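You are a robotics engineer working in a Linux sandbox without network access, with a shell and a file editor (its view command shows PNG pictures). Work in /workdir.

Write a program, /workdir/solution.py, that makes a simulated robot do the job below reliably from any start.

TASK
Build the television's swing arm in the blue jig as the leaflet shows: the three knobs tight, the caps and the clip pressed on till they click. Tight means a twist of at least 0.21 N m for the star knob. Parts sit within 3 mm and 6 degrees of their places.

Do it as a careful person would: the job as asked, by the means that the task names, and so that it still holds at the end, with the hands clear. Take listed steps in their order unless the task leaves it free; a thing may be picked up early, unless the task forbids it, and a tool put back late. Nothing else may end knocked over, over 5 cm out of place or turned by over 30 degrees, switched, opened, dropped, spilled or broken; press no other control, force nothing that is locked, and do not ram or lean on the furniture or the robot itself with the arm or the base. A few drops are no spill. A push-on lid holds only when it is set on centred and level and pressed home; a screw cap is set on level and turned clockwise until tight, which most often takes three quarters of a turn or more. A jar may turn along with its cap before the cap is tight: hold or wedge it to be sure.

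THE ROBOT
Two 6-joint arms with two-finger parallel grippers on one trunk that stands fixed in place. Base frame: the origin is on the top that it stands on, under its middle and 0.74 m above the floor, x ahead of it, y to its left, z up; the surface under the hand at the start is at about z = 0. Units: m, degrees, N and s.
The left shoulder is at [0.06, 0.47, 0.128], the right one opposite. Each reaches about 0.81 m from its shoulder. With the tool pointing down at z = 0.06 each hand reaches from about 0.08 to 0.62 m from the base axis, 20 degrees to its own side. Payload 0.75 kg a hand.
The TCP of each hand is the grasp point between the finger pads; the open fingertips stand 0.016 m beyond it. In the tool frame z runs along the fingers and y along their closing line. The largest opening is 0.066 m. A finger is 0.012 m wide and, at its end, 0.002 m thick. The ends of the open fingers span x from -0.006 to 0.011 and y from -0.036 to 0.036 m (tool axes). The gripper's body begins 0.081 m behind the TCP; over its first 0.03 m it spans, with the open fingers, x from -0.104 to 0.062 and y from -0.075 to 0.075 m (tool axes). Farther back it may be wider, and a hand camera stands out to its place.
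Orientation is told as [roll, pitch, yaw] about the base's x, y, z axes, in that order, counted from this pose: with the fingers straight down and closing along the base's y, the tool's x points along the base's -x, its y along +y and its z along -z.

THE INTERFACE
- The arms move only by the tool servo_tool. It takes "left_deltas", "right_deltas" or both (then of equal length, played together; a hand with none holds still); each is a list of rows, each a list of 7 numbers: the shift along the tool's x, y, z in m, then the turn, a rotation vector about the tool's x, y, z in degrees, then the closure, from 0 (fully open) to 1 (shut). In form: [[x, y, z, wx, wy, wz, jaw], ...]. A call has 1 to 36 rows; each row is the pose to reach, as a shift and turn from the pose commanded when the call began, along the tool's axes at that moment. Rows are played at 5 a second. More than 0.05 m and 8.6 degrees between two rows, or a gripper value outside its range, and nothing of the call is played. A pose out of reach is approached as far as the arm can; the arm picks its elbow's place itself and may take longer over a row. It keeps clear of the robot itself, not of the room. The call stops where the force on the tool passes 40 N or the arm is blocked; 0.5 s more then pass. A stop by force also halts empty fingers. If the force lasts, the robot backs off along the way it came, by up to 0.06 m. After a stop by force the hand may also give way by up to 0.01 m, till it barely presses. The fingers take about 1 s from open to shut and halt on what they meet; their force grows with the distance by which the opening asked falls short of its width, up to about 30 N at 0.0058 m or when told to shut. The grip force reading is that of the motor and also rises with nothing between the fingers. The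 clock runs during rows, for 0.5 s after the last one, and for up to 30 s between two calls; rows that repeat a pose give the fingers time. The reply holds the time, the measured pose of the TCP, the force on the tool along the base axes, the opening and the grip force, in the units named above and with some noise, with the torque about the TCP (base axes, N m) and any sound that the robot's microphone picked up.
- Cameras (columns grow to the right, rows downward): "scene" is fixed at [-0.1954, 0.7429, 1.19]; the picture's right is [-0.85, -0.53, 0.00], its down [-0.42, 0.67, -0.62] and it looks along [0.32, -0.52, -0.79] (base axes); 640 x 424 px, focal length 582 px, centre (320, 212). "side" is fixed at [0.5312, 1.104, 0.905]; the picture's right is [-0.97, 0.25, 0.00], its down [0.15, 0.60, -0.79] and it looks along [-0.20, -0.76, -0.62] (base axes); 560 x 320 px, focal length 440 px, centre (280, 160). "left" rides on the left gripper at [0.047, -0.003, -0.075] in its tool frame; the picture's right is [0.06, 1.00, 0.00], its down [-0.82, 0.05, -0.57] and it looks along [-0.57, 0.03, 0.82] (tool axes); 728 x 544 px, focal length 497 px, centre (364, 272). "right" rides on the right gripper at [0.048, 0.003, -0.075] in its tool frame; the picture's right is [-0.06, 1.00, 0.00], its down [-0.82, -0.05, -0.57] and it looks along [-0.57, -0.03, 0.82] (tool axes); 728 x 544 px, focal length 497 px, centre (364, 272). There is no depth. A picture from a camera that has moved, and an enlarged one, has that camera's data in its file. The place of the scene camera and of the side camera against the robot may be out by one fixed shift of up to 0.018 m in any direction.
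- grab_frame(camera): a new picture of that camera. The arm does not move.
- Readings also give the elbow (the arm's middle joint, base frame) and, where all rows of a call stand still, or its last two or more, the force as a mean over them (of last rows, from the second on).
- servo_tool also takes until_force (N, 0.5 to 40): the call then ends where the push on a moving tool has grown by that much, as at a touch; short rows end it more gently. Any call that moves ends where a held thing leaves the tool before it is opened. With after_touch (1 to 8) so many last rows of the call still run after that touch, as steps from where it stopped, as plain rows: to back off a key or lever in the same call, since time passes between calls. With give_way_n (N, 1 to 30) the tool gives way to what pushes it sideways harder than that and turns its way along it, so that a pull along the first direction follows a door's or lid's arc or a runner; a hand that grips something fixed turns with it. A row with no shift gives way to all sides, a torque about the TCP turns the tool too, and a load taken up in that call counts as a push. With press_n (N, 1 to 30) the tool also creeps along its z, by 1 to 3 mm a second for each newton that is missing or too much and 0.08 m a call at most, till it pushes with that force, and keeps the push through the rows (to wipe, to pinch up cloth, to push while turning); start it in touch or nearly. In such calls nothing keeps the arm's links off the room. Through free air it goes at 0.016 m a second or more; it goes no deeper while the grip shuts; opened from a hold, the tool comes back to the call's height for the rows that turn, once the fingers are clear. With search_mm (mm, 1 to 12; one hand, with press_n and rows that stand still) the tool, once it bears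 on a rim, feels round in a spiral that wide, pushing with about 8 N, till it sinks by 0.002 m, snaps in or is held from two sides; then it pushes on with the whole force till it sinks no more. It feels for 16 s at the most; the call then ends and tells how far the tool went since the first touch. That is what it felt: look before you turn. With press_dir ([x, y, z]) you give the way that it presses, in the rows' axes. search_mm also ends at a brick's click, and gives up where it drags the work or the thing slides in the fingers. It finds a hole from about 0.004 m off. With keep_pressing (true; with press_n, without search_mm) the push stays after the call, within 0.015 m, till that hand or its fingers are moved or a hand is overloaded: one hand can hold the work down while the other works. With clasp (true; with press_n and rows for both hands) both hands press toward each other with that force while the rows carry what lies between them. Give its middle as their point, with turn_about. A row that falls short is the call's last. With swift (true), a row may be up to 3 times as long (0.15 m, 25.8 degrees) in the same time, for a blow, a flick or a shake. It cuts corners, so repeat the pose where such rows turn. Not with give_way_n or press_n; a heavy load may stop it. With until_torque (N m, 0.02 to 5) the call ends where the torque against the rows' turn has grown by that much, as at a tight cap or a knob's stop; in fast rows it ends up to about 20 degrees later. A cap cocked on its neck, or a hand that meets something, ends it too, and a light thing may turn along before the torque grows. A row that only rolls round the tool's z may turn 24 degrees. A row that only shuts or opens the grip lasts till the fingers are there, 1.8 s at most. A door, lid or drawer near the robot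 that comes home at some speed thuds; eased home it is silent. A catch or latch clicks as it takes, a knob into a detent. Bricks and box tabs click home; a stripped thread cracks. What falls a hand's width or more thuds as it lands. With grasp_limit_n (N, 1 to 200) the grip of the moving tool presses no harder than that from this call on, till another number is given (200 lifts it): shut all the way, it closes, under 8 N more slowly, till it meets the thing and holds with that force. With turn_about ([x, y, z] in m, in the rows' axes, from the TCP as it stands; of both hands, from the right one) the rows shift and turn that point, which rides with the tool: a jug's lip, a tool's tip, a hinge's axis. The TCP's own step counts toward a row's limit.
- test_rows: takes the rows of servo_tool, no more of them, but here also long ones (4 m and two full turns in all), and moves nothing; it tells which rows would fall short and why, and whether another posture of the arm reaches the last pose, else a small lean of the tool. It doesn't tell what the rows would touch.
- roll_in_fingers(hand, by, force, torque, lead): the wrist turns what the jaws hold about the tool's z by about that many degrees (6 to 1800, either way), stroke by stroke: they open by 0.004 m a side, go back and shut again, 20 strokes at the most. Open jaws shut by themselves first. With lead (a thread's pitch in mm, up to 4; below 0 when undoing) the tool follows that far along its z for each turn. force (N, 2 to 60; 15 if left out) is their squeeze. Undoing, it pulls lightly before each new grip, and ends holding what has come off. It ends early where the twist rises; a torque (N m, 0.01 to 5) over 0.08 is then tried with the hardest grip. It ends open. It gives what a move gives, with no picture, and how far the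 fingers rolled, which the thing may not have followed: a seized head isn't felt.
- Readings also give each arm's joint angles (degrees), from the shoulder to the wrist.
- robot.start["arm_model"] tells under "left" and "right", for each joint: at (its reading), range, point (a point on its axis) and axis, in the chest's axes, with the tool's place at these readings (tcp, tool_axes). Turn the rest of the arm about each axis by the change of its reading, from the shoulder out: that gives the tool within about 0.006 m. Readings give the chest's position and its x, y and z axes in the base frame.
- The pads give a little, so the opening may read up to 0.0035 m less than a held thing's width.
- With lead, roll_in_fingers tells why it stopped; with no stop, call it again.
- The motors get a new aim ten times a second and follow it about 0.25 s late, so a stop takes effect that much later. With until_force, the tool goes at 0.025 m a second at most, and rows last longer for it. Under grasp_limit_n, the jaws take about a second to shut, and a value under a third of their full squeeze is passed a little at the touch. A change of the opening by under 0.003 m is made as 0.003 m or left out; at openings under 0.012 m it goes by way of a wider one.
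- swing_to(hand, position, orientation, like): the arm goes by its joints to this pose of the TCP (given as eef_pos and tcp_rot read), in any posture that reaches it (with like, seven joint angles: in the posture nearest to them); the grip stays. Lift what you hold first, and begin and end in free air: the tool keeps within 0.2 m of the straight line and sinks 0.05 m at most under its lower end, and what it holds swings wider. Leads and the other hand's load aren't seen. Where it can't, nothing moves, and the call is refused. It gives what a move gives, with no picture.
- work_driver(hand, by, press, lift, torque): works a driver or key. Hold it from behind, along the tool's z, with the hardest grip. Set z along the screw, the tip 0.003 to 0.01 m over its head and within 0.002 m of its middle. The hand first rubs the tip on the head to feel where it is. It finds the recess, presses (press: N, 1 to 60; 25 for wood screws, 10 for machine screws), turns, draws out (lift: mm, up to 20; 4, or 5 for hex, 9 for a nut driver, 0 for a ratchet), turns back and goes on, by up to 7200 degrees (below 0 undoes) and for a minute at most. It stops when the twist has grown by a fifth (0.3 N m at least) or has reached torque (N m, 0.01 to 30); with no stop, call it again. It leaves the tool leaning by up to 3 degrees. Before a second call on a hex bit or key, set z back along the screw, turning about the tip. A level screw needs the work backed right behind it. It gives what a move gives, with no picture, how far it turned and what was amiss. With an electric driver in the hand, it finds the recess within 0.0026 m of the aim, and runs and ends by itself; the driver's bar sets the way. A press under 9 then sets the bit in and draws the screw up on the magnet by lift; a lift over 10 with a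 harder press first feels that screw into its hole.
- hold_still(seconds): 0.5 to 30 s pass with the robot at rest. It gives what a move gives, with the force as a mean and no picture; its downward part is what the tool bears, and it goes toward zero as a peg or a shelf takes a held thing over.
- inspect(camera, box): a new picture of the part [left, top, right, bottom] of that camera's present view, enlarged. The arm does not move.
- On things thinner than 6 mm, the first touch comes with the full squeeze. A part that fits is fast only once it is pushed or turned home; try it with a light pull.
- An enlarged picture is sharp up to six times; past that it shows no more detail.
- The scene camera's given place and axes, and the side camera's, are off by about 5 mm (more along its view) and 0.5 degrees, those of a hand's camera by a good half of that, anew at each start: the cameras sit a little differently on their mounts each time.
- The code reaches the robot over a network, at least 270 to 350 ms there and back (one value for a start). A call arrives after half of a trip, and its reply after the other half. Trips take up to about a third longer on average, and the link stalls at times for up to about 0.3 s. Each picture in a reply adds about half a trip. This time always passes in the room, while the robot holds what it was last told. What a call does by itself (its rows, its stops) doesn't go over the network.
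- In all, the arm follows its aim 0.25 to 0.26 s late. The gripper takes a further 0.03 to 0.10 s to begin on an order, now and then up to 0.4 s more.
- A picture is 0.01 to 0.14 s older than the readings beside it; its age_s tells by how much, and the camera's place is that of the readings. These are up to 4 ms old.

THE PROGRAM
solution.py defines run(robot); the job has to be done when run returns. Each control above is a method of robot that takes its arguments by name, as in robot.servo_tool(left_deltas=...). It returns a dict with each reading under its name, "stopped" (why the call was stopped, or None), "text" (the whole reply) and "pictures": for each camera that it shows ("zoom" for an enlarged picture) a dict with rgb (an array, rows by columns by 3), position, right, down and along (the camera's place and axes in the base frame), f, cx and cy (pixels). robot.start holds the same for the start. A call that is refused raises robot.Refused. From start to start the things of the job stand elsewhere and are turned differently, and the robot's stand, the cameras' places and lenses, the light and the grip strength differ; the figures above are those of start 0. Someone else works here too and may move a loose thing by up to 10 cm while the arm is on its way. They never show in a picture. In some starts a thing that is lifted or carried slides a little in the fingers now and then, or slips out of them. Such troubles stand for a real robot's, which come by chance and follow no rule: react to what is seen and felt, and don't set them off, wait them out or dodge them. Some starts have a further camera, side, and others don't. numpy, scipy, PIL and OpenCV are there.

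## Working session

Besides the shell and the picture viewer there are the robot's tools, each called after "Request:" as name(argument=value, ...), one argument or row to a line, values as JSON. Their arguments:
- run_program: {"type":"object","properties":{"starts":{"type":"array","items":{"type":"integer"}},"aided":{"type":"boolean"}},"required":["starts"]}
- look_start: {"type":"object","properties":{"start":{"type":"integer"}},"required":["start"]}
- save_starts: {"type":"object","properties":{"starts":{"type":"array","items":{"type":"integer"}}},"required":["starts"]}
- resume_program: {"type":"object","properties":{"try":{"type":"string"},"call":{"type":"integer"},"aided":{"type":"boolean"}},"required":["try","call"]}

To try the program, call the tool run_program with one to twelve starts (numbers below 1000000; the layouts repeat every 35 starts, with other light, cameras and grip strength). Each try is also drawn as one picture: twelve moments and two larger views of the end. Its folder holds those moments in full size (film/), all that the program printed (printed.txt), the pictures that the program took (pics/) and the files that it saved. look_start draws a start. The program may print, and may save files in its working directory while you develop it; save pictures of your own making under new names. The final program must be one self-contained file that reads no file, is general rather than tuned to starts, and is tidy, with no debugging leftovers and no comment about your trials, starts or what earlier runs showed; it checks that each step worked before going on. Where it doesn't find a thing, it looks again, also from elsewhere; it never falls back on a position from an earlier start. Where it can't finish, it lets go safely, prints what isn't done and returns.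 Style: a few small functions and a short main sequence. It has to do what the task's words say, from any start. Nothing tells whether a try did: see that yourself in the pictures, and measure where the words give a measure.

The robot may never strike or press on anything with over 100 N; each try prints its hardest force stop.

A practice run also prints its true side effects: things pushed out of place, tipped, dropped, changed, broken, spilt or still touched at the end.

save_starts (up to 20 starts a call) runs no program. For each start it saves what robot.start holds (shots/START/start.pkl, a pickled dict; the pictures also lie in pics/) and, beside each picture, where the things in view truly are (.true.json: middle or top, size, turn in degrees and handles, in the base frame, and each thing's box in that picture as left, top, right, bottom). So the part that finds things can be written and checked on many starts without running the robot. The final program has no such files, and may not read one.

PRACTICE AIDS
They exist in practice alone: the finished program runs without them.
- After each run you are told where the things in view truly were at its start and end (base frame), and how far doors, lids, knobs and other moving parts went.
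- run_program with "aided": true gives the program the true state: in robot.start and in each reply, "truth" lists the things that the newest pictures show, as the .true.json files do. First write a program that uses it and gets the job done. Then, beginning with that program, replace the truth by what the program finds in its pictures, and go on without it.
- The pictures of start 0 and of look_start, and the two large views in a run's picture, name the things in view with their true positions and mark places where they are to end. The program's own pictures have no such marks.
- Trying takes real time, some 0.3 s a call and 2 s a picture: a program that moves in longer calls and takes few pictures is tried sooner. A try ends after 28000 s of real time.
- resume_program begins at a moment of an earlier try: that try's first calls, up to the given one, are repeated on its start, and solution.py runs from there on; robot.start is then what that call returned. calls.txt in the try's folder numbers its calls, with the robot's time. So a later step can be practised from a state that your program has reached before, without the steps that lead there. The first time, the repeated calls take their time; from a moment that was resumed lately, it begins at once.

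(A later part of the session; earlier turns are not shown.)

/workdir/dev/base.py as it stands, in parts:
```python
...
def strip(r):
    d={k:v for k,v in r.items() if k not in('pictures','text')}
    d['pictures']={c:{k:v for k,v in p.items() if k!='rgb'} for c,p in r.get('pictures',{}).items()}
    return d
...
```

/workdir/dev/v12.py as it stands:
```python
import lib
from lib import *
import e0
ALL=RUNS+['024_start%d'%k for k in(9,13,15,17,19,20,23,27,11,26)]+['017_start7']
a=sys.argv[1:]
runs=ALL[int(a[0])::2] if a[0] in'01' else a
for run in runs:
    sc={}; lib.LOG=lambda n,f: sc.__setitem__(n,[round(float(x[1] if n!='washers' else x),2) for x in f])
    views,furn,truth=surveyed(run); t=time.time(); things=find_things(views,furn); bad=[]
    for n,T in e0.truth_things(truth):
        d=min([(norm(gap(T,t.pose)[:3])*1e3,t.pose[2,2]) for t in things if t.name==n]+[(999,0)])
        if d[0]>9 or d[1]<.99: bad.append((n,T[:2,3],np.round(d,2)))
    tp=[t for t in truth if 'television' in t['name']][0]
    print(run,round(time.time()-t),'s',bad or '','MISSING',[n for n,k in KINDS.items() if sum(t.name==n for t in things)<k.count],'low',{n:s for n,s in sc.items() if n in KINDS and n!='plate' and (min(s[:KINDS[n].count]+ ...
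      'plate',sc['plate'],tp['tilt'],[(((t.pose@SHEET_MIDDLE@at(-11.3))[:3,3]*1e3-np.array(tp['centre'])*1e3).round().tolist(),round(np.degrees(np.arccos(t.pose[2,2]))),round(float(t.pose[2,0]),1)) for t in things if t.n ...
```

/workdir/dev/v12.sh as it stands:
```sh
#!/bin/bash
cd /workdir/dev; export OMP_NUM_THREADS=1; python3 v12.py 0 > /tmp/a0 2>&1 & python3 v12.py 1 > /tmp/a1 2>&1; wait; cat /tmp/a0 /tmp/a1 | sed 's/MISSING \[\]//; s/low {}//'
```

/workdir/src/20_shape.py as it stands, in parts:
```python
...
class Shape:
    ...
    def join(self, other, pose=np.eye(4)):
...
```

Request:
run_program(
  starts=[1,2,4,6,10,16,18,29,31,34],
  aided=true,
)

```text
start 1: the program ran to its end; ended at 1244 s after 478 calls; force stops 0; side effects: none; picture: runs/025_start1/film.png
truly, at the start (base frame, m): nylon washer middle [0.18, -0.244, 0.02], turned 115.0 degrees; flanged bush middle [0.499, -0.111, 0.012], turned 97.0 degrees; long arm middle [0.37, 0.351, 0.035], turned -116.0 degrees; steel washer middle [0.238, -0.217, 0.02], turned 115.0 degrees; nylon washer middle [0.207, -0.302, 0.02], turned 115.0 degrees; flanged bush middle [0.592, -0.275, 0.012], turned -159.0 degrees; short arm middle [0.341, 0.544, 0.035], turned 0.0 degrees; steel washer middle [0.265, -0.275, 0.02], turned 115.0 degrees; nylon washer middle [0.234, -0.36, 0.02], turned 115.0 degrees; flanged bush middle [0.413, -0.254, 0.012], turned 30.0 degrees; swivel head middle [0.061, 0.32, 0.02], turned -83.0 degrees; steel washer middle [0.292, -0.334, 0.02], turned 115.0 degrees; television plate middle [0.599, 0.355, 0.013], turned -103.0 degrees; star knob middle [0.441, 0.013, 0.009], turned 144.0 degrees; star knob middle [0.411, -0.158, 0.009], turned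 -22.0 degrees; star knob middle [0.455, -0.417, 0.009], turned 84.0 degrees
truly, at the end (base frame, m): nylon washer middle [0.178, -0.244, 0.02], turned 113.0 degrees; flanged bush middle [0.499, -0.111, 0.012], turned 97.0 degrees; long arm middle [0.321, 0.089, 0.076], turned -104.0 degrees; steel washer middle [0.237, -0.219, 0.02], turned 113.0 degrees; nylon washer middle [0.204, -0.303, 0.02], turned 113.0 degrees; flanged bush middle [0.592, -0.275, 0.012], turned -159.0 degrees; short arm middle [0.341, 0.544, 0.035], turned 0.0 degrees; steel washer middle [0.262, -0.278, 0.02], turned 113.0 degrees; nylon washer middle [0.338, 0.155, 0.036], turned -175.0 degrees; flanged bush middle [0.338, 0.155, 0.05], turned 114.0 degrees; swivel head middle [0.061, 0.32, 0.02], turned -83.0 degrees; steel washer middle [0.337, 0.155, 0.065], turned 163.0 degrees; television plate middle [0.599, 0.355, 0.013], turned -103.0 degrees; star knob middle [0.441, 0.013, 0.009], turned 144.0 degrees; star knob middle [0.183, 0.191, 0.009], turned 75.0 degrees; star knob middle [0.338, 0.155, 0.075], turned 163.0 degrees

start 2: the program ran to its end; ended at 2932 s after 1112 calls; force stops 4, the hardest at 43 N; side effects: none; picture: runs/025_start2/film.png
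truly, at the start (base frame, m): nylon washer middle [0.275, -0.193, 0.02], turned 92.0 degrees; flanged bush middle [0.422, -0.327, 0.012], turned -75.0 degrees; long arm middle [0.447, 0.353, 0.035], turned 1.0 degrees; steel washer middle [0.339, -0.191, 0.02], turned 92.0 degrees; nylon washer middle [0.277, -0.257, 0.02], turned 92.0 degrees; flanged bush middle [0.489, -0.125, 0.012], turned -5.0 degrees; short arm middle [0.136, 0.136, 0.035], turned -114.0 degrees; steel washer middle [0.341, -0.255, 0.02], turned 92.0 degrees; nylon washer middle [0.28, -0.321, 0.02], turned 92.0 degrees; flanged bush middle [0.6, -0.259, 0.012], turned 118.0 degrees; swivel head middle [0.349, 0.426, 0.02], turned 5.0 degrees; steel washer middle [0.344, -0.319, 0.02], turned 92.0 degrees; television plate middle [0.239, 0.391, 0.013], turned -6.0 degrees; star knob middle [0.435, 0.191, 0.009], turned -111.0 degrees; star knob middle [0.125, -0.308, 0.009], turned -164.0 degrees; star knob middle [0.51, -0.38, 0.009], turned -161.0 degrees
truly, at the end (base frame, m): nylon washer middle [0.338, 0.205, 0.036], turned 137.0 degrees; flanged bush middle [0.338, 0.205, 0.05], turned 23.0 degrees; long arm middle [0.322, 0.137, 0.076], turned -104.0 degrees; steel washer middle [0.305, 0.069, 0.094], turned 118.0 degrees; nylon washer middle [0.353, -0.03, 0.095], turned 132.0 degrees; flanged bush middle [0.305, 0.069, 0.079], turned 4.0 degrees; short arm middle [0.33, 0.019, 0.106], turned -64.0 degrees; steel washer middle [0.338, 0.205, 0.065], turned 74.0 degrees; nylon washer middle [0.305, 0.069, 0.065], turned 124.0 degrees; flanged bush middle [0.354, -0.03, 0.108], turned 174.0 degrees; swivel head middle [0.338, -0.043, 0.119], turned -140.0 degrees; steel washer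 middle [0.353, -0.03, 0.124], turned 110.0 degrees; television plate middle [0.315, -0.061, 0.13], turned -140.0 degrees; star knob middle [0.338, 0.205, 0.075], turned 43.0 degrees; star knob middle [0.354, -0.03, 0.134], turned 128.0 degrees; star knob middle [0.305, 0.069, 0.105], turned -148.0 degrees

start 4: the program ran to its end; ended at 1836 s after 735 calls; force stops 0; side effects: none; picture: runs/025_start4/film.png
truly, at the start (base frame, m): nylon washer middle [0.133, -0.214, 0.02], turned 98.0 degrees; flanged bush middle [0.513, 0.084, 0.012], turned -22.0 degrees; long arm middle [0.265, 0.513, 0.035], turned 125.0 degrees; steel washer middle [0.196, -0.205, 0.02], turned 98.0 degrees; nylon washer middle [0.141, -0.277, 0.02], turned 98.0 degrees; flanged bush middle [0.346, -0.318, 0.012], turned -39.0 degrees; short arm middle [0.184, 0.271, 0.035], turned -75.0 degrees; steel washer middle [0.205, -0.268, 0.02], turned 98.0 degrees; nylon washer middle [0.15, -0.34, 0.02], turned 98.0 degrees; flanged bush middle [0.494, -0.183, 0.012], turned -109.0 degrees; swivel head middle [0.403, 0.331, 0.02], turned -67.0 degrees; steel washer middle [0.213, -0.332, 0.02], turned 98.0 degrees; television plate middle [0.586, 0.342, 0.013], turned -95.0 degrees; star knob middle [0.227, 0.089, 0.009], turned 13.0 degrees; star knob middle [0.346, -0.464, 0.009], turned 157.0 degrees; star knob middle [0.465, -0.263, 0.009], turned -120.0 degrees
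truly, at the end (base frame, m): nylon washer middle [0.338, 0.205, 0.036], turned 83.0 degrees; flanged bush middle [0.337, 0.205, 0.05], turned -34.0 degrees; long arm middle [0.321, 0.138, 0.076], turned -103.0 degrees; steel washer middle [0.337, 0.206, 0.065], turned 100.0 degrees; nylon washer middle [0.305, 0.07, 0.065], turned -172.0 degrees; flanged bush middle [0.346, -0.318, 0.012], turned -39.0 degrees; short arm middle [0.329, 0.021, 0.106], turned -64.0 degrees; steel washer middle [0.305, 0.07, 0.094], turned 91.0 degrees; nylon washer middle [0.353, -0.028, 0.095], turned 15.0 degrees; flanged bush middle [0.305, 0.07, 0.079], turned -82.0 degrees; swivel head middle [0.403, 0.331, 0.02], turned -67.0 degrees; steel washer middle [0.213, -0.337, 0.02], turned 98.0 degrees; television plate middle [0.586, 0.342, 0.013], turned -95.0 degrees; star knob middle [0.338, 0.205, 0.075], turned -32.0 degrees; star knob middle [0.305, 0.07, 0.105], turned -131.0 degrees; star knob middle [0.465, -0.263, 0.009], turned -120.0 degrees

start 6: the program ran to its end; ended at 1913 s after 792 calls; force stops 1, the hardest at 40 N; side effects: none; picture: runs/025_start6/film.png
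truly, at the start (base frame, m): nylon washer middle [0.275, -0.282, 0.02], turned 93.0 degrees; flanged bush middle [0.468, -0.304, 0.012], turned -90.0 degrees; long arm middle [0.111, 0.102, 0.035], turned -78.0 degrees; steel washer middle [0.339, -0.278, 0.02], turned 93.0 degrees; nylon washer middle [0.279, -0.346, 0.02], turned 93.0 degrees; flanged bush middle [0.482, 0.033, 0.012], turned -142.0 degrees; short arm middle [0.464, 0.237, 0.035], turned -38.0 degrees; steel washer middle [0.343, -0.342, 0.02], turned 93.0 degrees; nylon washer middle [0.282, -0.41, 0.02], turned 93.0 degrees; flanged bush middle [0.164, -0.217, 0.012], turned -125.0 degrees; swivel head middle [0.144, 0.335, 0.02], turned -38.0 degrees; steel washer middle [0.346, -0.406, 0.02], turned 93.0 degrees; television plate middle [0.302, 0.496, 0.013], turned 151.0 degrees; star knob middle [0.216, -0.062, 0.009], turned 60.0 degrees; star knob middle [0.172, -0.139, 0.009], turned -14.0 degrees; star knob middle [0.49, -0.13, 0.009], turned 74.0 degrees
truly, at the end (base frame, m): nylon washer middle [0.338, 0.155, 0.036], turned 162.0 degrees; flanged bush middle [0.304, 0.019, 0.079], turned -72.0 degrees; long arm middle [0.322, 0.088, 0.076], turned -104.0 degrees; steel washer middle [0.339, 0.155, 0.065], turned 140.0 degrees; nylon washer middle [0.353, -0.079, 0.095], turned 101.0 degrees; flanged bush middle [0.338, 0.155, 0.049], turned -134.0 degrees; short arm middle [0.329, -0.031, 0.106], turned -64.0 degrees; steel washer middle [0.338, -0.344, 0.02], turned 94.0 degrees; nylon washer middle [0.304, 0.019, 0.065], turned 144.0 degrees; flanged bush middle [0.164, -0.217, 0.012], turned -125.0 degrees; swivel head middle [0.144, 0.335, 0.02], turned -38.0 degrees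; steel washer middle [0.305, 0.021, 0.094], turned 21.0 degrees; television plate middle [0.302, 0.496, 0.013], turned 151.0 degrees; star knob middle [0.338, 0.155, 0.075], turned 33.0 degrees; star knob middle [0.304, 0.02, 0.105], turned -108.0 degrees; star knob middle [0.49, -0.13, 0.009], turned 74.0 degrees

start 10: the program ran to its end; ended at 1337 s after 554 calls; force stops 1, the hardest at 40 N; side effects: none; picture: runs/025_start10/film.png
truly, at the start (base frame, m): nylon washer middle [0.168, -0.218, 0.02], turned 104.0 degrees; flanged bush middle [0.48, -0.06, 0.012], turned 145.0 degrees; long arm middle [0.256, 0.345, 0.035], turned 163.0 degrees; steel washer middle [0.23, -0.202, 0.02], turned 104.0 degrees; nylon washer middle [0.184, -0.28, 0.02], turned 104.0 degrees; flanged bush middle [0.437, 0.103, 0.012], turned -153.0 degrees; short arm middle [0.208, 0.495, 0.035], turned 70.0 degrees; steel washer middle [0.246, -0.264, 0.02], turned 104.0 degrees; nylon washer middle [0.2, -0.342, 0.02], turned 104.0 degrees; flanged bush middle [0.333, -0.273, 0.012], turned 118.0 degrees; swivel head middle [0.378, 0.472, 0.02], turned -56.0 degrees; steel washer middle [0.262, -0.326, 0.02], turned 104.0 degrees; television plate middle [0.585, 0.365, 0.013], turned 139.0 degrees; star knob middle [0.334, -0.361, 0.009], turned -47.0 degrees; star knob middle [0.506, 0.063, 0.009], turned 124.0 degrees; star knob middle [0.503, -0.226, 0.009], turned 103.0 degrees
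truly, at the end (base frame, m): nylon washer middle [0.338, 0.205, 0.036], turned 91.0 degrees; flanged bush middle [0.304, 0.07, 0.079], turned 133.0 degrees; long arm middle [0.322, 0.138, 0.076], turned -104.0 degrees; steel washer middle [0.227, -0.206, 0.02], turned 104.0 degrees; nylon washer middle [0.305, 0.07, 0.065], turned 121.0 degrees; flanged bush middle [0.338, 0.205, 0.05], turned -153.0 degrees; short arm middle [0.208, 0.495, 0.035], turned 70.0 degrees; steel washer middle [0.243, -0.268, 0.02], turned 104.0 degrees; nylon washer middle [0.196, -0.345, 0.02], turned 104.0 degrees; flanged bush middle [0.333, -0.273, 0.012], turned 118.0 degrees; swivel head middle [0.378, 0.472, 0.02], turned -56.0 degrees; steel washer middle [0.338, 0.205, 0.065], turned 116.0 degrees; television plate middle [0.585, 0.365, 0.013], turned 139.0 degrees; star knob middle [0.338, 0.205, 0.075], turned 37.0 degrees; star knob middle [0.506, 0.063, 0.009], turned 124.0 degrees; star knob middle [0.503, -0.226, 0.009], turned 103.0 degrees

start 16: the program ran to its end; ended at 2035 s after 813 calls; force stops 0; side effects: none; picture: runs/025_start16/film.png
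truly, at the start (base frame, m): nylon washer middle [0.272, -0.35, 0.02], turned 92.0 degrees; flanged bush middle [0.634, -0.376, 0.012], turned 40.0 degrees; long arm middle [0.128, 0.175, 0.035], turned 167.0 degrees; steel washer middle [0.336, -0.348, 0.02], turned 92.0 degrees; nylon washer middle [0.274, -0.414, 0.02], turned 92.0 degrees; flanged bush middle [0.498, -0.306, 0.012], turned -111.0 degrees; short arm middle [0.349, 0.38, 0.035], turned -48.0 degrees; steel washer middle [0.338, -0.412, 0.02], turned 92.0 degrees; nylon washer middle [0.276, -0.478, 0.02], turned 92.0 degrees; flanged bush middle [0.375, -0.256, 0.012], turned 7.0 degrees; swivel head middle [0.098, 0.296, 0.02], turned 54.0 degrees; steel washer middle [0.34, -0.476, 0.02], turned 92.0 degrees; television plate middle [0.499, 0.307, 0.017], turned 40.0 degrees; star knob middle [0.433, -0.4, 0.009], turned -13.0 degrees; star knob middle [0.19, -0.41, 0.009], turned 169.0 degrees; star knob middle [0.444, -0.129, 0.009], turned 108.0 degrees
truly, at the end (base frame, m): nylon washer middle [0.338, 0.105, 0.036], turned 161.0 degrees; long arm middle [0.321, 0.038, 0.076], turned -104.0 degrees; steel washer middle [0.352, -0.128, 0.124], turned 106.0 degrees; nylon washer middle [0.303, -0.03, 0.065], turned 143.0 degrees; flanged bush middle [0.352, -0.129, 0.108], turned -95.0 degrees; short arm middle [0.328, -0.079, 0.106], turned -64.0 degrees; steel washer middle [0.303, -0.029, 0.094], turned -172.0 degrees; nylon washer middle [0.353, -0.129, 0.095], turned 108.0 degrees; flanged bush middle [0.304, -0.03, 0.079], turned 32.0 degrees; swivel head middle [0.337, -0.142, 0.119], turned -140.0 degrees; steel washer middle [0.339, 0.105, 0.065], turned -175.0 degrees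; television plate middle [0.499, 0.307, 0.017], turned 40.0 degrees; star knob middle [0.338, 0.105, 0.075], turned 19.0 degrees; star knob middle [0.19, -0.41, 0.009], turned 169.0 degrees; star knob middle [0.303, -0.03, 0.104], turned 38.0 degrees; lock cap middle [0.435, -0.277, 0.008], turned 151.0 degrees

start 18: the program ran to its end; ended at 2447 s after 918 calls; force stops 1, the hardest at 40 N; side effects: none; picture: runs/025_start18/film.png
truly, at the start (base frame, m): nylon washer middle [0.277, -0.098, 0.02], turned 89.0 degrees; flanged bush middle [0.465, 0.051, 0.012], turned 67.0 degrees; long arm middle [0.212, 0.387, 0.035], turned 90.0 degrees; steel washer middle [0.341, -0.1, 0.02], turned 89.0 degrees; nylon washer middle [0.275, -0.162, 0.02], turned 89.0 degrees; flanged bush middle [0.083, 0.011, 0.012], turned -150.0 degrees; short arm middle [0.268, 0.478, 0.035], turned 90.0 degrees; steel washer middle [0.339, -0.164, 0.02], turned 89.0 degrees; nylon washer middle [0.274, -0.226, 0.02], turned 89.0 degrees; flanged bush middle [0.389, -0.334, 0.012], turned 74.0 degrees; swivel head middle [0.212, 0.629, 0.02], turned -38.0 degrees; steel washer middle [0.338, -0.228, 0.02], turned 89.0 degrees; television plate middle [0.485, 0.352, 0.013], turned 8.0 degrees; star knob middle [0.479, 0.114, 0.009], turned 69.0 degrees; star knob middle [0.493, -0.044, 0.009], turned -108.0 degrees; star knob middle [0.449, -0.127, 0.009], turned 6.0 degrees
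truly, at the end (base frame, m): nylon washer middle [0.338, 0.305, 0.036], turned 74.0 degrees; flanged bush middle [0.338, 0.305, 0.05], turned 66.0 degrees; long arm middle [0.322, 0.237, 0.076], turned -104.0 degrees; steel washer middle [0.337, 0.305, 0.065], turned 57.0 degrees; nylon washer middle [0.304, 0.169, 0.065], turned 118.0 degrees; flanged bush middle [0.304, 0.169, 0.079], turned 162.0 degrees; short arm middle [0.329, 0.119, 0.106], turned -64.0 degrees; steel washer middle [0.305, 0.168, 0.094], turned 155.0 degrees; nylon washer middle [0.352, 0.07, 0.095], turned 35.0 degrees; flanged bush middle [0.353, 0.07, 0.108], turned 151.0 degrees; swivel head middle [0.338, 0.057, 0.119], turned -139.0 degrees; steel washer middle [0.352, 0.07, 0.124], turned 106.0 degrees; television plate middle [0.316, 0.038, 0.13], turned -139.0 degrees; star knob middle [0.338, 0.305, 0.075], turned -104.0 degrees; star knob middle [0.353, 0.07, 0.134], turned -170.0 degrees; star knob middle [0.305, 0.169, 0.105], turned 168.0 degrees

start 29: the program ran to its end; ended at 2551 s after 952 calls; force stops 12, the hardest at 51 N; side effects: none; picture: runs/025_start29/film.png
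truly, at the start (base frame, m): nylon washer middle [0.34, -0.244, 0.02], turned 88.0 degrees; flanged bush middle [0.489, 0.124, 0.012], turned 59.0 degrees; long arm middle [0.36, 0.347, 0.035], turned 123.0 degrees; steel washer middle [0.404, -0.246, 0.02], turned 88.0 degrees; nylon washer middle [0.338, -0.308, 0.02], turned 88.0 degrees; flanged bush middle [0.146, 0.05, 0.012], turned -125.0 degrees; short arm middle [0.077, 0.226, 0.035], turned -33.0 degrees; steel washer middle [0.401, -0.31, 0.02], turned 88.0 degrees; nylon washer middle [0.335, -0.372, 0.02], turned 88.0 degrees; flanged bush middle [0.471, -0.071, 0.012], turned -59.0 degrees; swivel head middle [0.239, 0.351, 0.02], turned -93.0 degrees; steel washer middle [0.399, -0.374, 0.02], turned 88.0 degrees; television plate middle [0.383, 0.481, 0.015], turned 132.0 degrees; star knob middle [0.239, -0.327, 0.009], turned 26.0 degrees; star knob middle [0.397, -0.178, 0.009], turned -5.0 degrees; star knob middle [0.459, -0.001, 0.009], turned 39.0 degrees
truly, at the end (base frame, m): nylon washer middle [0.352, -0.031, 0.095], turned 100.0 degrees; flanged bush middle [0.305, 0.07, 0.079], turned 41.0 degrees; long arm middle [0.322, 0.138, 0.076], turned -104.0 degrees; steel washer middle [0.338, 0.205, 0.065], turned 145.0 degrees; nylon washer middle [0.305, 0.069, 0.065], turned 142.0 degrees; flanged bush middle [0.338, 0.205, 0.049], turned -88.0 degrees; short arm middle [0.329, 0.019, 0.106], turned -65.0 degrees; steel washer middle [0.351, -0.03, 0.124], turned 125.0 degrees; nylon washer middle [0.338, 0.204, 0.036], turned 128.0 degrees; flanged bush middle [0.352, -0.03, 0.108], turned -51.0 degrees; swivel head middle [0.336, -0.044, 0.119], turned -138.0 degrees; steel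 washer middle [0.305, 0.07, 0.094], turned 163.0 degrees; television plate middle [0.315, -0.064, 0.13], turned -138.0 degrees; star knob middle [0.338, 0.205, 0.075], turned 88.0 degrees; star knob middle [0.352, -0.03, 0.134], turned -145.0 degrees; star knob middle [0.304, 0.07, 0.105], turned -74.0 degrees

start 31: the program ran to its end; ended at 2655 s after 1050 calls; force stops 4, the hardest at 40 N; side effects: none; picture: runs/025_start31/film.png
truly, at the start (base frame, m): nylon washer middle [0.196, -0.261, 0.02], turned 85.0 degrees; flanged bush middle [0.418, 0.065, 0.012], turned 165.0 degrees; long arm middle [0.133, -0.102, 0.035], turned -107.0 degrees; steel washer middle [0.26, -0.266, 0.02], turned 85.0 degrees; nylon washer middle [0.19, -0.325, 0.02], turned 85.0 degrees; flanged bush middle [0.413, -0.369, 0.012], turned -139.0 degrees; short arm middle [0.125, 0.201, 0.035], turned 116.0 degrees; steel washer middle [0.254, -0.33, 0.02], turned 85.0 degrees; nylon washer middle [0.185, -0.388, 0.02], turned 85.0 degrees; flanged bush middle [0.525, -0.266, 0.012], turned 161.0 degrees; swivel head middle [0.272, 0.348, 0.02], turned 122.0 degrees; steel washer middle [0.249, -0.394, 0.02], turned 85.0 degrees; television plate middle [0.525, 0.338, 0.013], turned -32.0 degrees; star knob middle [0.424, 0.127, 0.009], turned -106.0 degrees; star knob middle [0.451, -0.078, 0.009], turned -156.0 degrees; star knob middle [0.425, -0.262, 0.009], turned 25.0 degrees
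truly, at the end (base frame, m): nylon washer middle [0.288, 0.155, 0.036], turned 74.0 degrees; flanged bush middle [0.288, 0.155, 0.05], turned 168.0 degrees; long arm middle [0.272, 0.088, 0.076], turned -104.0 degrees; steel washer middle [0.288, 0.155, 0.065], turned 98.0 degrees; nylon washer middle [0.255, 0.019, 0.065], turned 99.0 degrees; flanged bush middle [0.255, 0.021, 0.079], turned -70.0 degrees; short arm middle [0.278, -0.029, 0.106], turned -66.0 degrees; nylon washer middle [0.301, -0.08, 0.095], turned 175.0 degrees; flanged bush middle [0.3, -0.079, 0.108], turned -94.0 degrees; swivel head middle [0.285, -0.093, 0.12], turned -138.0 degrees; television plate middle [0.525, 0.338, 0.013], turned -32.0 degrees; star knob middle [0.288, 0.155, 0.075], turned -165.0 degrees; star knob middle [0.451, -0.078, 0.009], turned -156.0 degrees; star knob middle [0.255, 0.02, 0.108], turned -113.0 degrees; lock cap middle [0.444, 0.198, 0.008], turned 129.0 degrees; lock cap middle [0.359, -0.282, 0.008], turned 67.0 degrees

start 34: the program ran to its end; ended at 2267 s after 836 calls; force stops 12, the hardest at 41 N; side effects: sa plate is still touched; picture: runs/025_start34/film.png
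truly, at the start (base frame, m): nylon washer middle [0.208, -0.308, 0.02], turned 93.0 degrees; flanged bush middle [0.21, -0.075, 0.012], turned -119.0 degrees; long arm middle [0.128, 0.179, 0.035], turned 78.0 degrees; steel washer middle [0.272, -0.305, 0.02], turned 93.0 degrees; nylon washer middle [0.211, -0.372, 0.02], turned 93.0 degrees; flanged bush middle [0.459, -0.081, 0.012], turned 131.0 degrees; short arm middle [0.382, 0.497, 0.035], turned 173.0 degrees; steel washer middle [0.275, -0.369, 0.02], turned 93.0 degrees; nylon washer middle [0.214, -0.435, 0.02], turned 93.0 degrees; flanged bush middle [0.093, -0.121, 0.012], turned -30.0 degrees; swivel head middle [0.278, 0.337, 0.02], turned -73.0 degrees; steel washer middle [0.278, -0.433, 0.02], turned 93.0 degrees; television plate middle [0.564, 0.336, 0.013], turned 162.0 degrees; star knob middle [0.469, 0.013, 0.009], turned -150.0 degrees; star knob middle [0.47, -0.298, 0.009], turned -43.0 degrees; star knob middle [0.421, -0.411, 0.009], turned 36.0 degrees
truly, at the end (base frame, m): flanged bush middle [0.338, 0.105, 0.05], turned -61.0 degrees; long arm middle [0.321, 0.038, 0.076], turned -104.0 degrees; flanged bush middle [0.352, -0.13, 0.108], turned 133.0 degrees; short arm middle [0.328, -0.08, 0.106], turned -65.0 degrees; steel washer middle [0.352, -0.129, 0.124], turned 106.0 degrees; swivel head middle [0.337, -0.143, 0.119], turned -141.0 degrees; steel washer middle [0.304, -0.03, 0.094], turned -153.0 degrees; television plate middle [0.312, -0.163, 0.148], turned -141.0 degrees; star knob middle [0.352, -0.13, 0.134], turned -116.0 degrees; star knob middle [0.338, 0.105, 0.075], turned 30.0 degrees; star knob middle [0.305, -0.03, 0.105], turned -13.0 degrees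; lock cap middle [0.342, 0.203, 0.008], turned -64.0 degrees; lock cap middle [0.21, -0.176, 0.008], turned 161.0 degrees; cable clip middle [0.39, 0.296, 0.008], turned 36.0 degrees; peg board middle [0.236, -0.376, 0.012], turned -87.0 degrees; plate stand middle [0.467, 0.355, 0.012], turned -90.0 degrees
```

```bash
cd /workdir; cat > dev/sm.py <<'E'
import sys,glob,re
J='ny1 bu1 LA st1 K1 ny2 bu2 SA st2 K2 ny3 bu3 HD st3 K3 PL c1 c2 CL END'.split()
for d in sorted(sum([glob.glob(f'/workdir/runs/{a}*') for a in sys.argv[1:]],[]),key=lambda d:(d.split('_')[0],int(d.split('start')[1]))):
    out=[];cur='';last=0;n=0
    for l in open(d+'/log.txt'):
        m=re.match(r'\[(\d+) ',l); c=int(m[1]) if m else c
        if 'SAVED' in l:
            n=int(l.split('SAVED')[1].split()[0])
            if n and cur.strip('r') not in('w',''): out.append(f'{J[n-1]}@{last}:{cur}')
            cur='';last=c
        elif ' step ' in l and 'final' not in l: cur+='r'
        elif 'wiggled' in l: cur+='w'
        elif 'TROUBLE' in l: cur+='{%d %s}'%(c,' '.join(l.split()[-3:]))
        elif 'STOPPED' in l and 'force on the tool passed' in l: cur+='F'
        elif 'left the tool' in l: cur+='S'
        elif 'blocked' in l: cur+='B'
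        elif 'thud' in l: cur+='T'
        elif 'pop' in l: cur+='P'
        elif 'regrip' in l: cur+='g'
        elif 'turn over' in l: cur+='o'
        elif re.match(r'\S*(Error|Trouble|Refused|Lost|Stop)',l): cur+=' !!'+l.strip()[-70:]
    print(d.split('/')[-1],f'[{n}]',' '.join(out),f'{J[n]}@{last}:{cur}' if cur or n<19 else 'OK')
E
python3 dev/sm.py 025
```

```text
025_start1 [4] LA@133:ww K1@205:rw{272 has got lost}rwwww{404 not go on}{408 has got lost}wwww{474 not go on}{478 has got lost} !!<run_path>.Lost: the knob has got lost
025_start2 [19] ny1@54:r{75 has got lost}w st1@219:rwwS{277 has got lost}w ny2@417:wF bu2@438:{445 has got lost}w HD@650:rw{690 does not reach}{694 has got lost}w PL@795:rFFFST{829 has got lost}rw c2@921:wwww{984 not go on}{990 has got lost}rw OK
025_start4 [10] LA@115:ww K1@188:{190 has got lost}w ny3@419:www{477 has got lost}{585 is in sight}{635 is in sight}{685 is in sight}{735 is in sight} !!<run_path>.Trouble: no nylon washer is in sight
025_start6 [10] ny1@54:r{81 has got lost}w K2@394:wwF ny3@466:w{513 has got lost}{573 has got lost}{682 is in sight}{684 has got lost}{792 is in sight} !!<run_path>.Trouble: no nylon washer is in sight
025_start10 [7] ny1@54:r{75 has got lost}w ny2@314:wF SA@358:rB{361 is held up}r{372 has got lost}r{432 has got lost}r{494 has got lost}r{554 has got lost} !!<run_path>.Lost: the short arm has got lost
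025_start16 [14] ny3@432:ww K3@560:r{571 has got lost}r{632 has got lost}r{693 has got lost}r{753 has got lost}r{813 has got lost} !!<run_path>.Lost: the knob has got lost
025_start18 [19] LA@101:ww SA@289:w{332 not go home}w{375 not go home}w ny3@515:wF{538 is held up}{542 has got lost}w OK
025_start29 [19] LA@116:ww K1@189:r{209 has got lost}rw SA@367:S{375 has got lost}w ny3@505:wFw st3@609:wF K3@633:rwF PL@714:owFFwF c2@807:wFPFwFwF{858 is held up}FP{859 is held up}F{860 is held up}{864 has got lost}w OK
025_start31 [13] st2@318:w{350 has got lost}wwFwFFF{478 not go home}w ny3@540:wwww{603 not go on}{607 has got lost}w HD@706:rw{766 not go home}w st3@790:{792 has got lost}{900 is in sight}{950 is in sight}{1000 is in sight}{1050 is in sight} !!<run_path>.Trouble: no steel washer is in sight
025_start34 [15] ny1@54:wFwFwFFwFF{108 not go on}{112 has got lost}w LA@216:ww st1@248:wF ny2@341:w{383 not go home}w PL@759:rrwwF{832 is held up}F{833 is held up}F{834 is held up}F{835 is held up}F{836 is held up} !!<run_path>.Trouble: the right arm is held up
```

```bash
cd /workdir && wc -l src/*.py && cat src/70_handle.py
```

```text
  106 src/10_geom.py
  132 src/20_shape.py
  153 src/25_parts.py
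  165 src/30_vision.py
  213 src/40_hand.py
   86 src/50_calibrate.py
  161 src/55_search.py
  219 src/60_cell.py
  310 src/70_handle.py
 1545 total
# ---------------------------------------------------------------- taking and leaving

def sight(cell, hand, thing, pose, grip):
    """Takes the hand to just behind the grip and looks whether, and exactly how, the thing lies there."""
    hand.opening = OPEN
    cell.travel(hand, pose @ grip @ shift(z=-HOVER))
    view = cell.look(hand, thing)
    seen, _ = max((slide(view, thing.shape, spun(thing.shape, pose, yaw), .012) for yaw in (0, -3, 3)), key=second)
    seen, score = best_fit([view], thing.shape, seen, (2, 2, 2, .5, .5, 4))
    SHOW('take', view, [(thing.shape, seen)], score, g6(pose, seen))  #D
    if score < .45:
        raise Lost(thing)
    thing.move_to(seen)


def seize(hand, thing, grip):
    """Comes down on the thing and grips it."""
    tool = thing.pose @ grip
    hand.opening = opening_for(thing.name, TO_TAKE)
    hand.descend(shift(z=max(0, -carry(tool, gripper_points(0)[0])[:, 2].min())) @ tool, (.02, .005), 2 * MM)
    hand.gripped = hand.set_jaws(0)
    LOG('width', hand.width, g6(tool, hand.pose))  #D
    if not -.005 < hand.width - opening_for(thing.name, 0) < .004:
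        hand.set_jaws(hand.width + TO_TAKE)
        raise Lost(thing)
    hand.part, hand.held = thing, inv(hand.pose) @ thing.pose
    hand.held = shift(y=-carry(hand.held, np.array(GRIPS[thing.name][0]) * MM)[1]) @ hand.held


def take(cell, step):
    sight(cell, step.hand, step.thing, step.start, step.grip)
    seize(step.hand, step.thing, step.grip)
    step.hand.glide(shift(z=HOVER) @ step.hand.pose)


def sight_held(hand, view):
    """Measures how the part sits in the fingers, in which it may have slid."""
    for give in (1, 2.5, 5):
        slack = np.array([2 * give, .4, 2 * give, 1, 5 * give, 2])
        pose, score = best_fit([view], hand.part.shape, hand.pose @ hand.held, slack, hand.pose @ PAD)
        SHOW('held', view, [(hand.part.shape, pose)], score, g6(hand.held, inv(hand.pose) @ pose))  #D
        if score > .45:
            break
    TRUE(hand.part.name, pose[:3, 3])  #D
    if score < .3:
        raise Trouble(f"the {hand.part.name} is not in the fingers as it should be")
    hand.held = inv(hand.pose) @ pose
    hand.part.move_to(pose)


def leave(hand, thing):
    """Opens the fingers a little and rises."""
    hand.part = None
    thing.move_to(hand.pose @ hand.held)
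    hand.set_jaws(opening_for(thing.name, TO_LEAVE))
    hand.glide(hand.raised(hand.pose, hand.pose[2, 3] + HOVER))


def lay_down(cell, step):
    hand = step.hand
    cell.travel(hand, shift(z=HOVER) @ step.end @ step.grip)
    sight_held(hand, cell.look(hand, step.thing))
    hand.descend(shift(z=-MM) @ step.end @ inv(hand.held), (.02, .006), 3 * MM)
    LOG('laid', g6(step.end, hand.pose @ hand.held))  #D
    leave(hand, step.thing)
    step.thing.move_to(step.end)


def plan_turn_over(cell, plate):
    """The best hand, grip and tool poses to pinch the plate by an edge and to set it down aslant, tab up."""
    rests = [(pose, max([hold.worth for hold in holds(cell, plate, pose, 360).values()], default=-99))
             for pose in rest_poses(cell, plate)]
    plans = []
    for hand, (angle, half), side in itertools.product(cell.hands, ((0, 48), (180, 48), (90, 57), (-90, 57)), (90, -90)):
        hinge = SHEET_MIDDLE @ turn(x=angle) @ at(z=-half)
        pinches = {skew: hinge @ at(0, 0, 2 * half - 11) @ turn(y=skew) @ turn(z=side) @ DOWN @ inv(PAD) for skew in range(0, 51, 10)}
        starts = [(plate.pose @ pinch, -(skew / 25) ** 2) for skew, pinch in pinches.items()]
        ends = [(shift(z=.002) @ pose @ hinge @ turn(y=-slant) @ inv(hinge) @ pinches[0], worth - slant / 10)
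                for pose, worth in rests for slant in (28, 36, 48)]
        start = best_tool(cell, hand, plate, starts, PINCH)
        end = start and best_tool(cell, hand, plate, ends, OPEN)
        if end:
            plans.append((start.worth + end.worth, hand, pinches[0], start.pose, end.pose))
    if not plans:
        raise Trouble("no hand can turn the plate over")
    LOG('turn over', [(round(p[0], 1), p[1].side, round(lean_of(p[3])), round(lean_of(p[4]))) for p in plans])  #D
    return max(plans, key=first)[1:]


def turn_over(cell, plate):
    """Turns a plate over that lies on its tab."""
    hand, grip, start, end = plan_turn_over(cell, plate)
    hand.opening = PINCH
    cell.travel(hand, start @ shift(z=-HOVER))
    SHOW('pinch', cell.look(hand, plate), [(plate.shape, plate.pose)], hand.joints)  #D
    for back in (.02, 0):
        hand.glide(start @ shift(z=-back), .2)
    LOG('pinch', g6(start, hand.pose), hand.force)  #D
    if hand.set_jaws(0) < MM:
        hand.set_jaws(PINCH)
        raise Lost(plate)
    LOG('width', hand.width, g6(start, hand.pose), hand.force)  #D
    hand.part, hand.held, hand.gripped = plate, inv(grip), 0
    hand.glide(hand.raised(hand.pose, .13), .2)
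    SHOW('pinched', cell.look(hand, plate), [(plate.shape, plate.pose)], hand.width)  #D
    cell.travel(hand, shift(z=HOVER) @ end)
    hand.descend(end, (.02, .006), 4 * MM)
    SHOW('slant', cell.look(hand, plate), [(plate.shape, plate.pose)], hand.width, hand.force)  #D
    hand.part = None
    hand.set_jaws(OPEN)
    hand.glide(hand.pose @ shift(z=-HOVER), .2)
    cell.find_again(plate)


def let_go(cell, hand):
    """Sets down what the hand holds, as it hangs, on the nearest free spot."""
    thing, (points, needs) = hand.part, gripper_points(OPEN)
    drop = carry(thing.pose, thing.shape.points)[:, 2].min() - .02
    moves = [shift(*(spot - thing.middle)[:2], -drop) for spot in np.mgrid[.12:.5:.03, -.5:.51:.03, 0:1].reshape(3, -1).T]
    cloud = np.r_[carry(hand.pose, points), carry(thing.pose, thing.shape.points) - .02 * UP]
    move = max(moves, key=lambda move: min(hand.leeway(move @ hand.pose), 3) + 100 * cell.room(carry(move, cloud), 0, thing) - norm(move[:2, 3]))
    cell.travel(hand, move @ hand.pose)
    hand.lower(.05, 10)
    leave(hand, thing)
    raise Lost(thing)


# ---------------------------------------------------------------- building

Job = collections.namedtuple("Job", "name base seat rise edge proud")


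def jobs():
    """The leaflet's steps. Each part has a seat on an earlier one. Counted from the seat, it clears its post at rise,
    meets the close fit at edge, and stands proud until it is fastened."""
    for base, link in (("jig", "long arm"), ("long arm", "short arm"), ("short arm", "swivel head")):
        seat = NEXT_SEAT.get(base, FIRST_SEAT)
        names, levels = ("nylon washer", "bush", link, "steel washer", "knob"), np.cumsum([0, WASHER, FLANGE, LINK, WASHER])
        for name, level, edge, proud in zip(names, levels, (30, 30, 27, POST, POST), (0, 0, 0, 0, 7.5)):
            yield Job(name, base, seat @ at(z=level), *np.array([POST - level, edge - level, proud]) * MM)
    yield Job("plate", "swivel head", STUDS, .016, .016, 0)
    for y in (STUD_GAP, -STUD_GAP):
        yield Job("cap", "swivel head", STUDS @ at(0, y, TAB + 2), .009, .009, .003)
    yield Job("clip", "long arm", CLIP_SEAT, .013, .013, .003)


def sight_seat(cell, view, job, seat):
    """Where the picture shows the seat to be, going by its base and by what is built on that."""
    work, parts = Shape(), cell.built[cell.built.index(named(cell.built, job.base)):]
    for thing in parts:
        work.join(thing.shape, thing.pose)
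    work.crop(seat[:3, 3], .036 if job.name == "cap" else .06)
    move, score = best_fit([screened(view, cell.others(*parts))], work, np.eye(4), (2, 2, 1.5, .3, .3, 1.5), shift(*seat[:3, 3]))
    SHOW('work', view, [(work, move)], score, g6(seat, move @ seat))  #D
    return move @ seat


def line_up(cell, step, job):
    """Brings the part over its post by a look from beside it, and wiggles it on. Gives the seat's pose as seen."""
    hand, above = step.hand, shift(z=job.rise + .018) @ step.end
    asides = [at(22)] if job.name == "plate" else [at(y=-33), at(y=33)]
    cell.travel(hand, max((above @ aside @ inv(hand.held) for aside in asides), key=hand.leeway))
    view = cell.look(hand, step.thing)
    sight_held(hand, view)
    seat = sight_seat(cell, view, job, step.end)
    spare = job.rise - job.edge
    hand.descend(shift(z=job.edge + MM) @ seat @ inv(hand.held), (spare + .016, spare / 2 + .01, .005), MM)
    hand.wiggle(gap(seat, step.thing.pose)[2] - job.edge + .005)
    LOG('wiggled', g6(seat, step.thing.pose) - (0, 0, job.edge / MM, 0, 0, 0))  #D
    return seat


def feel_down(hand, job, seat):
    """Lets the part sink along its post, feeling for the way where it catches. Light parts tip under a firm push."""
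    if job.name in NEXT_SEAT:
        hand.lower(gap(seat, hand.part.pose)[2] + .003, 10)
        hand.press(22, search_mm=2)
    elif gap(seat, hand.part.pose)[2] > job.proud + MM:
        hand.press(2, search_mm=3)
    LOG('down', g6(seat, hand.part.pose))  #D


def set_on(cell, step, job):
    """Gets the part down onto its seat. Gives the seat's pose as seen."""
    for _ in range(4):
        seat = line_up(cell, step, job)
        for _ in range(2):
            feel_down(step.hand, job, seat)
            sight_held(step.hand, cell.look(step.hand, step.thing))
            LOG('DOWN', job.name, g6(seat, step.thing.pose))  #D
            miss = gap(seat, step.thing.pose)
            if norm(miss[:2]) < .004 and miss[2] < job.proud + .005:
                return seat
            if norm(miss[:2]) > .002:
                break
    raise Trouble(f"the {job.name} does not go on")


def screw_down(hand, seat):
    """Turns the knob down in strokes that end on a lobe's pitch, until it is tight."""
    hand.part = None
    for stroke in range(14):
        if hand.roll(155 - hand.aim[5], until_torque=.25)["stopped"]:
            for _ in range(8):
                hand.roll(3, 2)
                LOG('  twist', hand.twist, hand.joints[5])  #D
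                if hand.twist > .33:
                    hand.roll(-2)
                    return True
        LOG('  stroke', hand.twist, g6(seat, hand.pose @ at(z=15.5))[:3], hand.width)  #D
        hand.set_jaws(opening_for("knob", .014))
        hand.roll(-60 * ((hand.aim[5] + 160) // 60), 23)
        if gap(seat, hand.pose @ TIP)[2] < .0025:
            hand.glide(shift(z=.012) @ hand.pose, .2)
        hand.dip(seat[2, 3] + TIP[2, 3] + max(.007, .011 - stroke * MM))
        hand.set_jaws(0)
    return False


def press_home(hand, thing, grip):
    """Presses on the part with the shut fingers till it clicks. Tells whether it did."""
    tool = levelled(thing.pose) @ grip
    if hand.snaps < 1:
        hand.opening = 0
        hand.descend(shift(z=thing.pose[2, 3] + .018 - (tool @ TIP)[2, 3]) @ tool, (.014, .004))
        for force in (20, 30):
            if hand.snaps < 1:
                hand.press(force, 3)
                LOG('snaps', hand.snaps, g6(thing.pose, hand.pose @ TIP @ DOWN))  #D
        hand.glide(hand.raised(hand.pose, hand.pose[2, 3] + HOVER))
    return hand.snaps > 0


def sight_left(cell, hand, thing, seat):
    """Looks how the part lies that was just let go on its seat. Gives its miss: aside and up in mm, and its tilt."""
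    view = cell.look(hand, thing)
    guesses = [levelled(thing.pose, seat), thing.pose]
    pose, score = max((best_fit([view], thing.shape, guess, (1, 1, 3, 2, 2, 3), guess) for guess in guesses), key=second)
    SHOW('sits', view, [(thing.shape, pose)], score, g6(guesses[0], pose))  #D
    TRUE(thing.name, thing.middle, carry(seat, thing.shape.middle))  #D
    if score < .4:
        raise Lost(thing)
    thing.move_to(pose)
    return np.array([norm(gap(seat, pose)[:2]) / MM, gap(seat, pose)[2] / MM, lean_of(pose @ DOWN)])


def finish(cell, step, job, seat):
    """Fastens the part as its kind asks and lets go of it. Tells whether it is home."""
    hand, thing = step.hand, step.thing
    tight = job.name != "knob" or screw_down(hand, seat)
    leave(hand, thing)
    miss = sight_left(cell, hand, thing, seat)
    if job.name in ("cap", "clip"):
        return all(miss < (5, 9, 12)) and press_home(hand, thing, step.grip)
    return all(miss < (3, 3, 5)) and tight


def build_in(cell, step, job):
    step.hand.snaps = 0
    seat = set_on(cell, step, job)
    for again in range(3):
        if again:
            seize(step.hand, step.thing, step.grip)
            feel_down(step.hand, job, seat)
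        if finish(cell, step, job, seat):
            step.thing.move_to(levelled(step.thing.pose, step.end))
            cell.built.append(step.thing)
            SAVE(cell)  #D
            return
    raise Trouble(f"the {job.name} does not go home")


def advance(cell, job):
    """Makes one move toward the job: frees a hand, looks for the part, lays it down for a new grip or builds it in."""
    for hand in cell.hands:
        if hand.part:
            let_go(cell, hand)
    things = [thing for thing in cell.others(*cell.built) if thing.name == job.name]
    if not things:
        cell.take_stock(cell.survey())
        raise Trouble(f"no {job.name} is in sight")
    for plate in cell.things:
        if plate.name == "plate" and plate.pose[2, 0] > .3 and all(plate.touches(thing) for thing in things):
            return turn_over(cell, plate)
    step = next_step(cell, things, named(cell.built, job.base).pose @ job.seat, job.rise + .018)
    take(cell, step)
    if step.final:
        build_in(cell, step, job)
    else:
        lay_down(cell, step)


def install(cell, job):
    count, troubles, lost = len(cell.built), 0, []
    for _ in range(20):
        try:
            while lost:
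                cell.find_again(lost.pop())
            advance(cell, job)
        except Trouble as trouble:
            LOG('TROUBLE', trouble)  #D
            lost += [trouble.thing] if isinstance(trouble, Lost) else []
            troubles += 1
            if troubles > 4:
                raise
        if len(cell.built) > count:
            return
    raise Trouble(f"the {job.name} does not get to its place")
```

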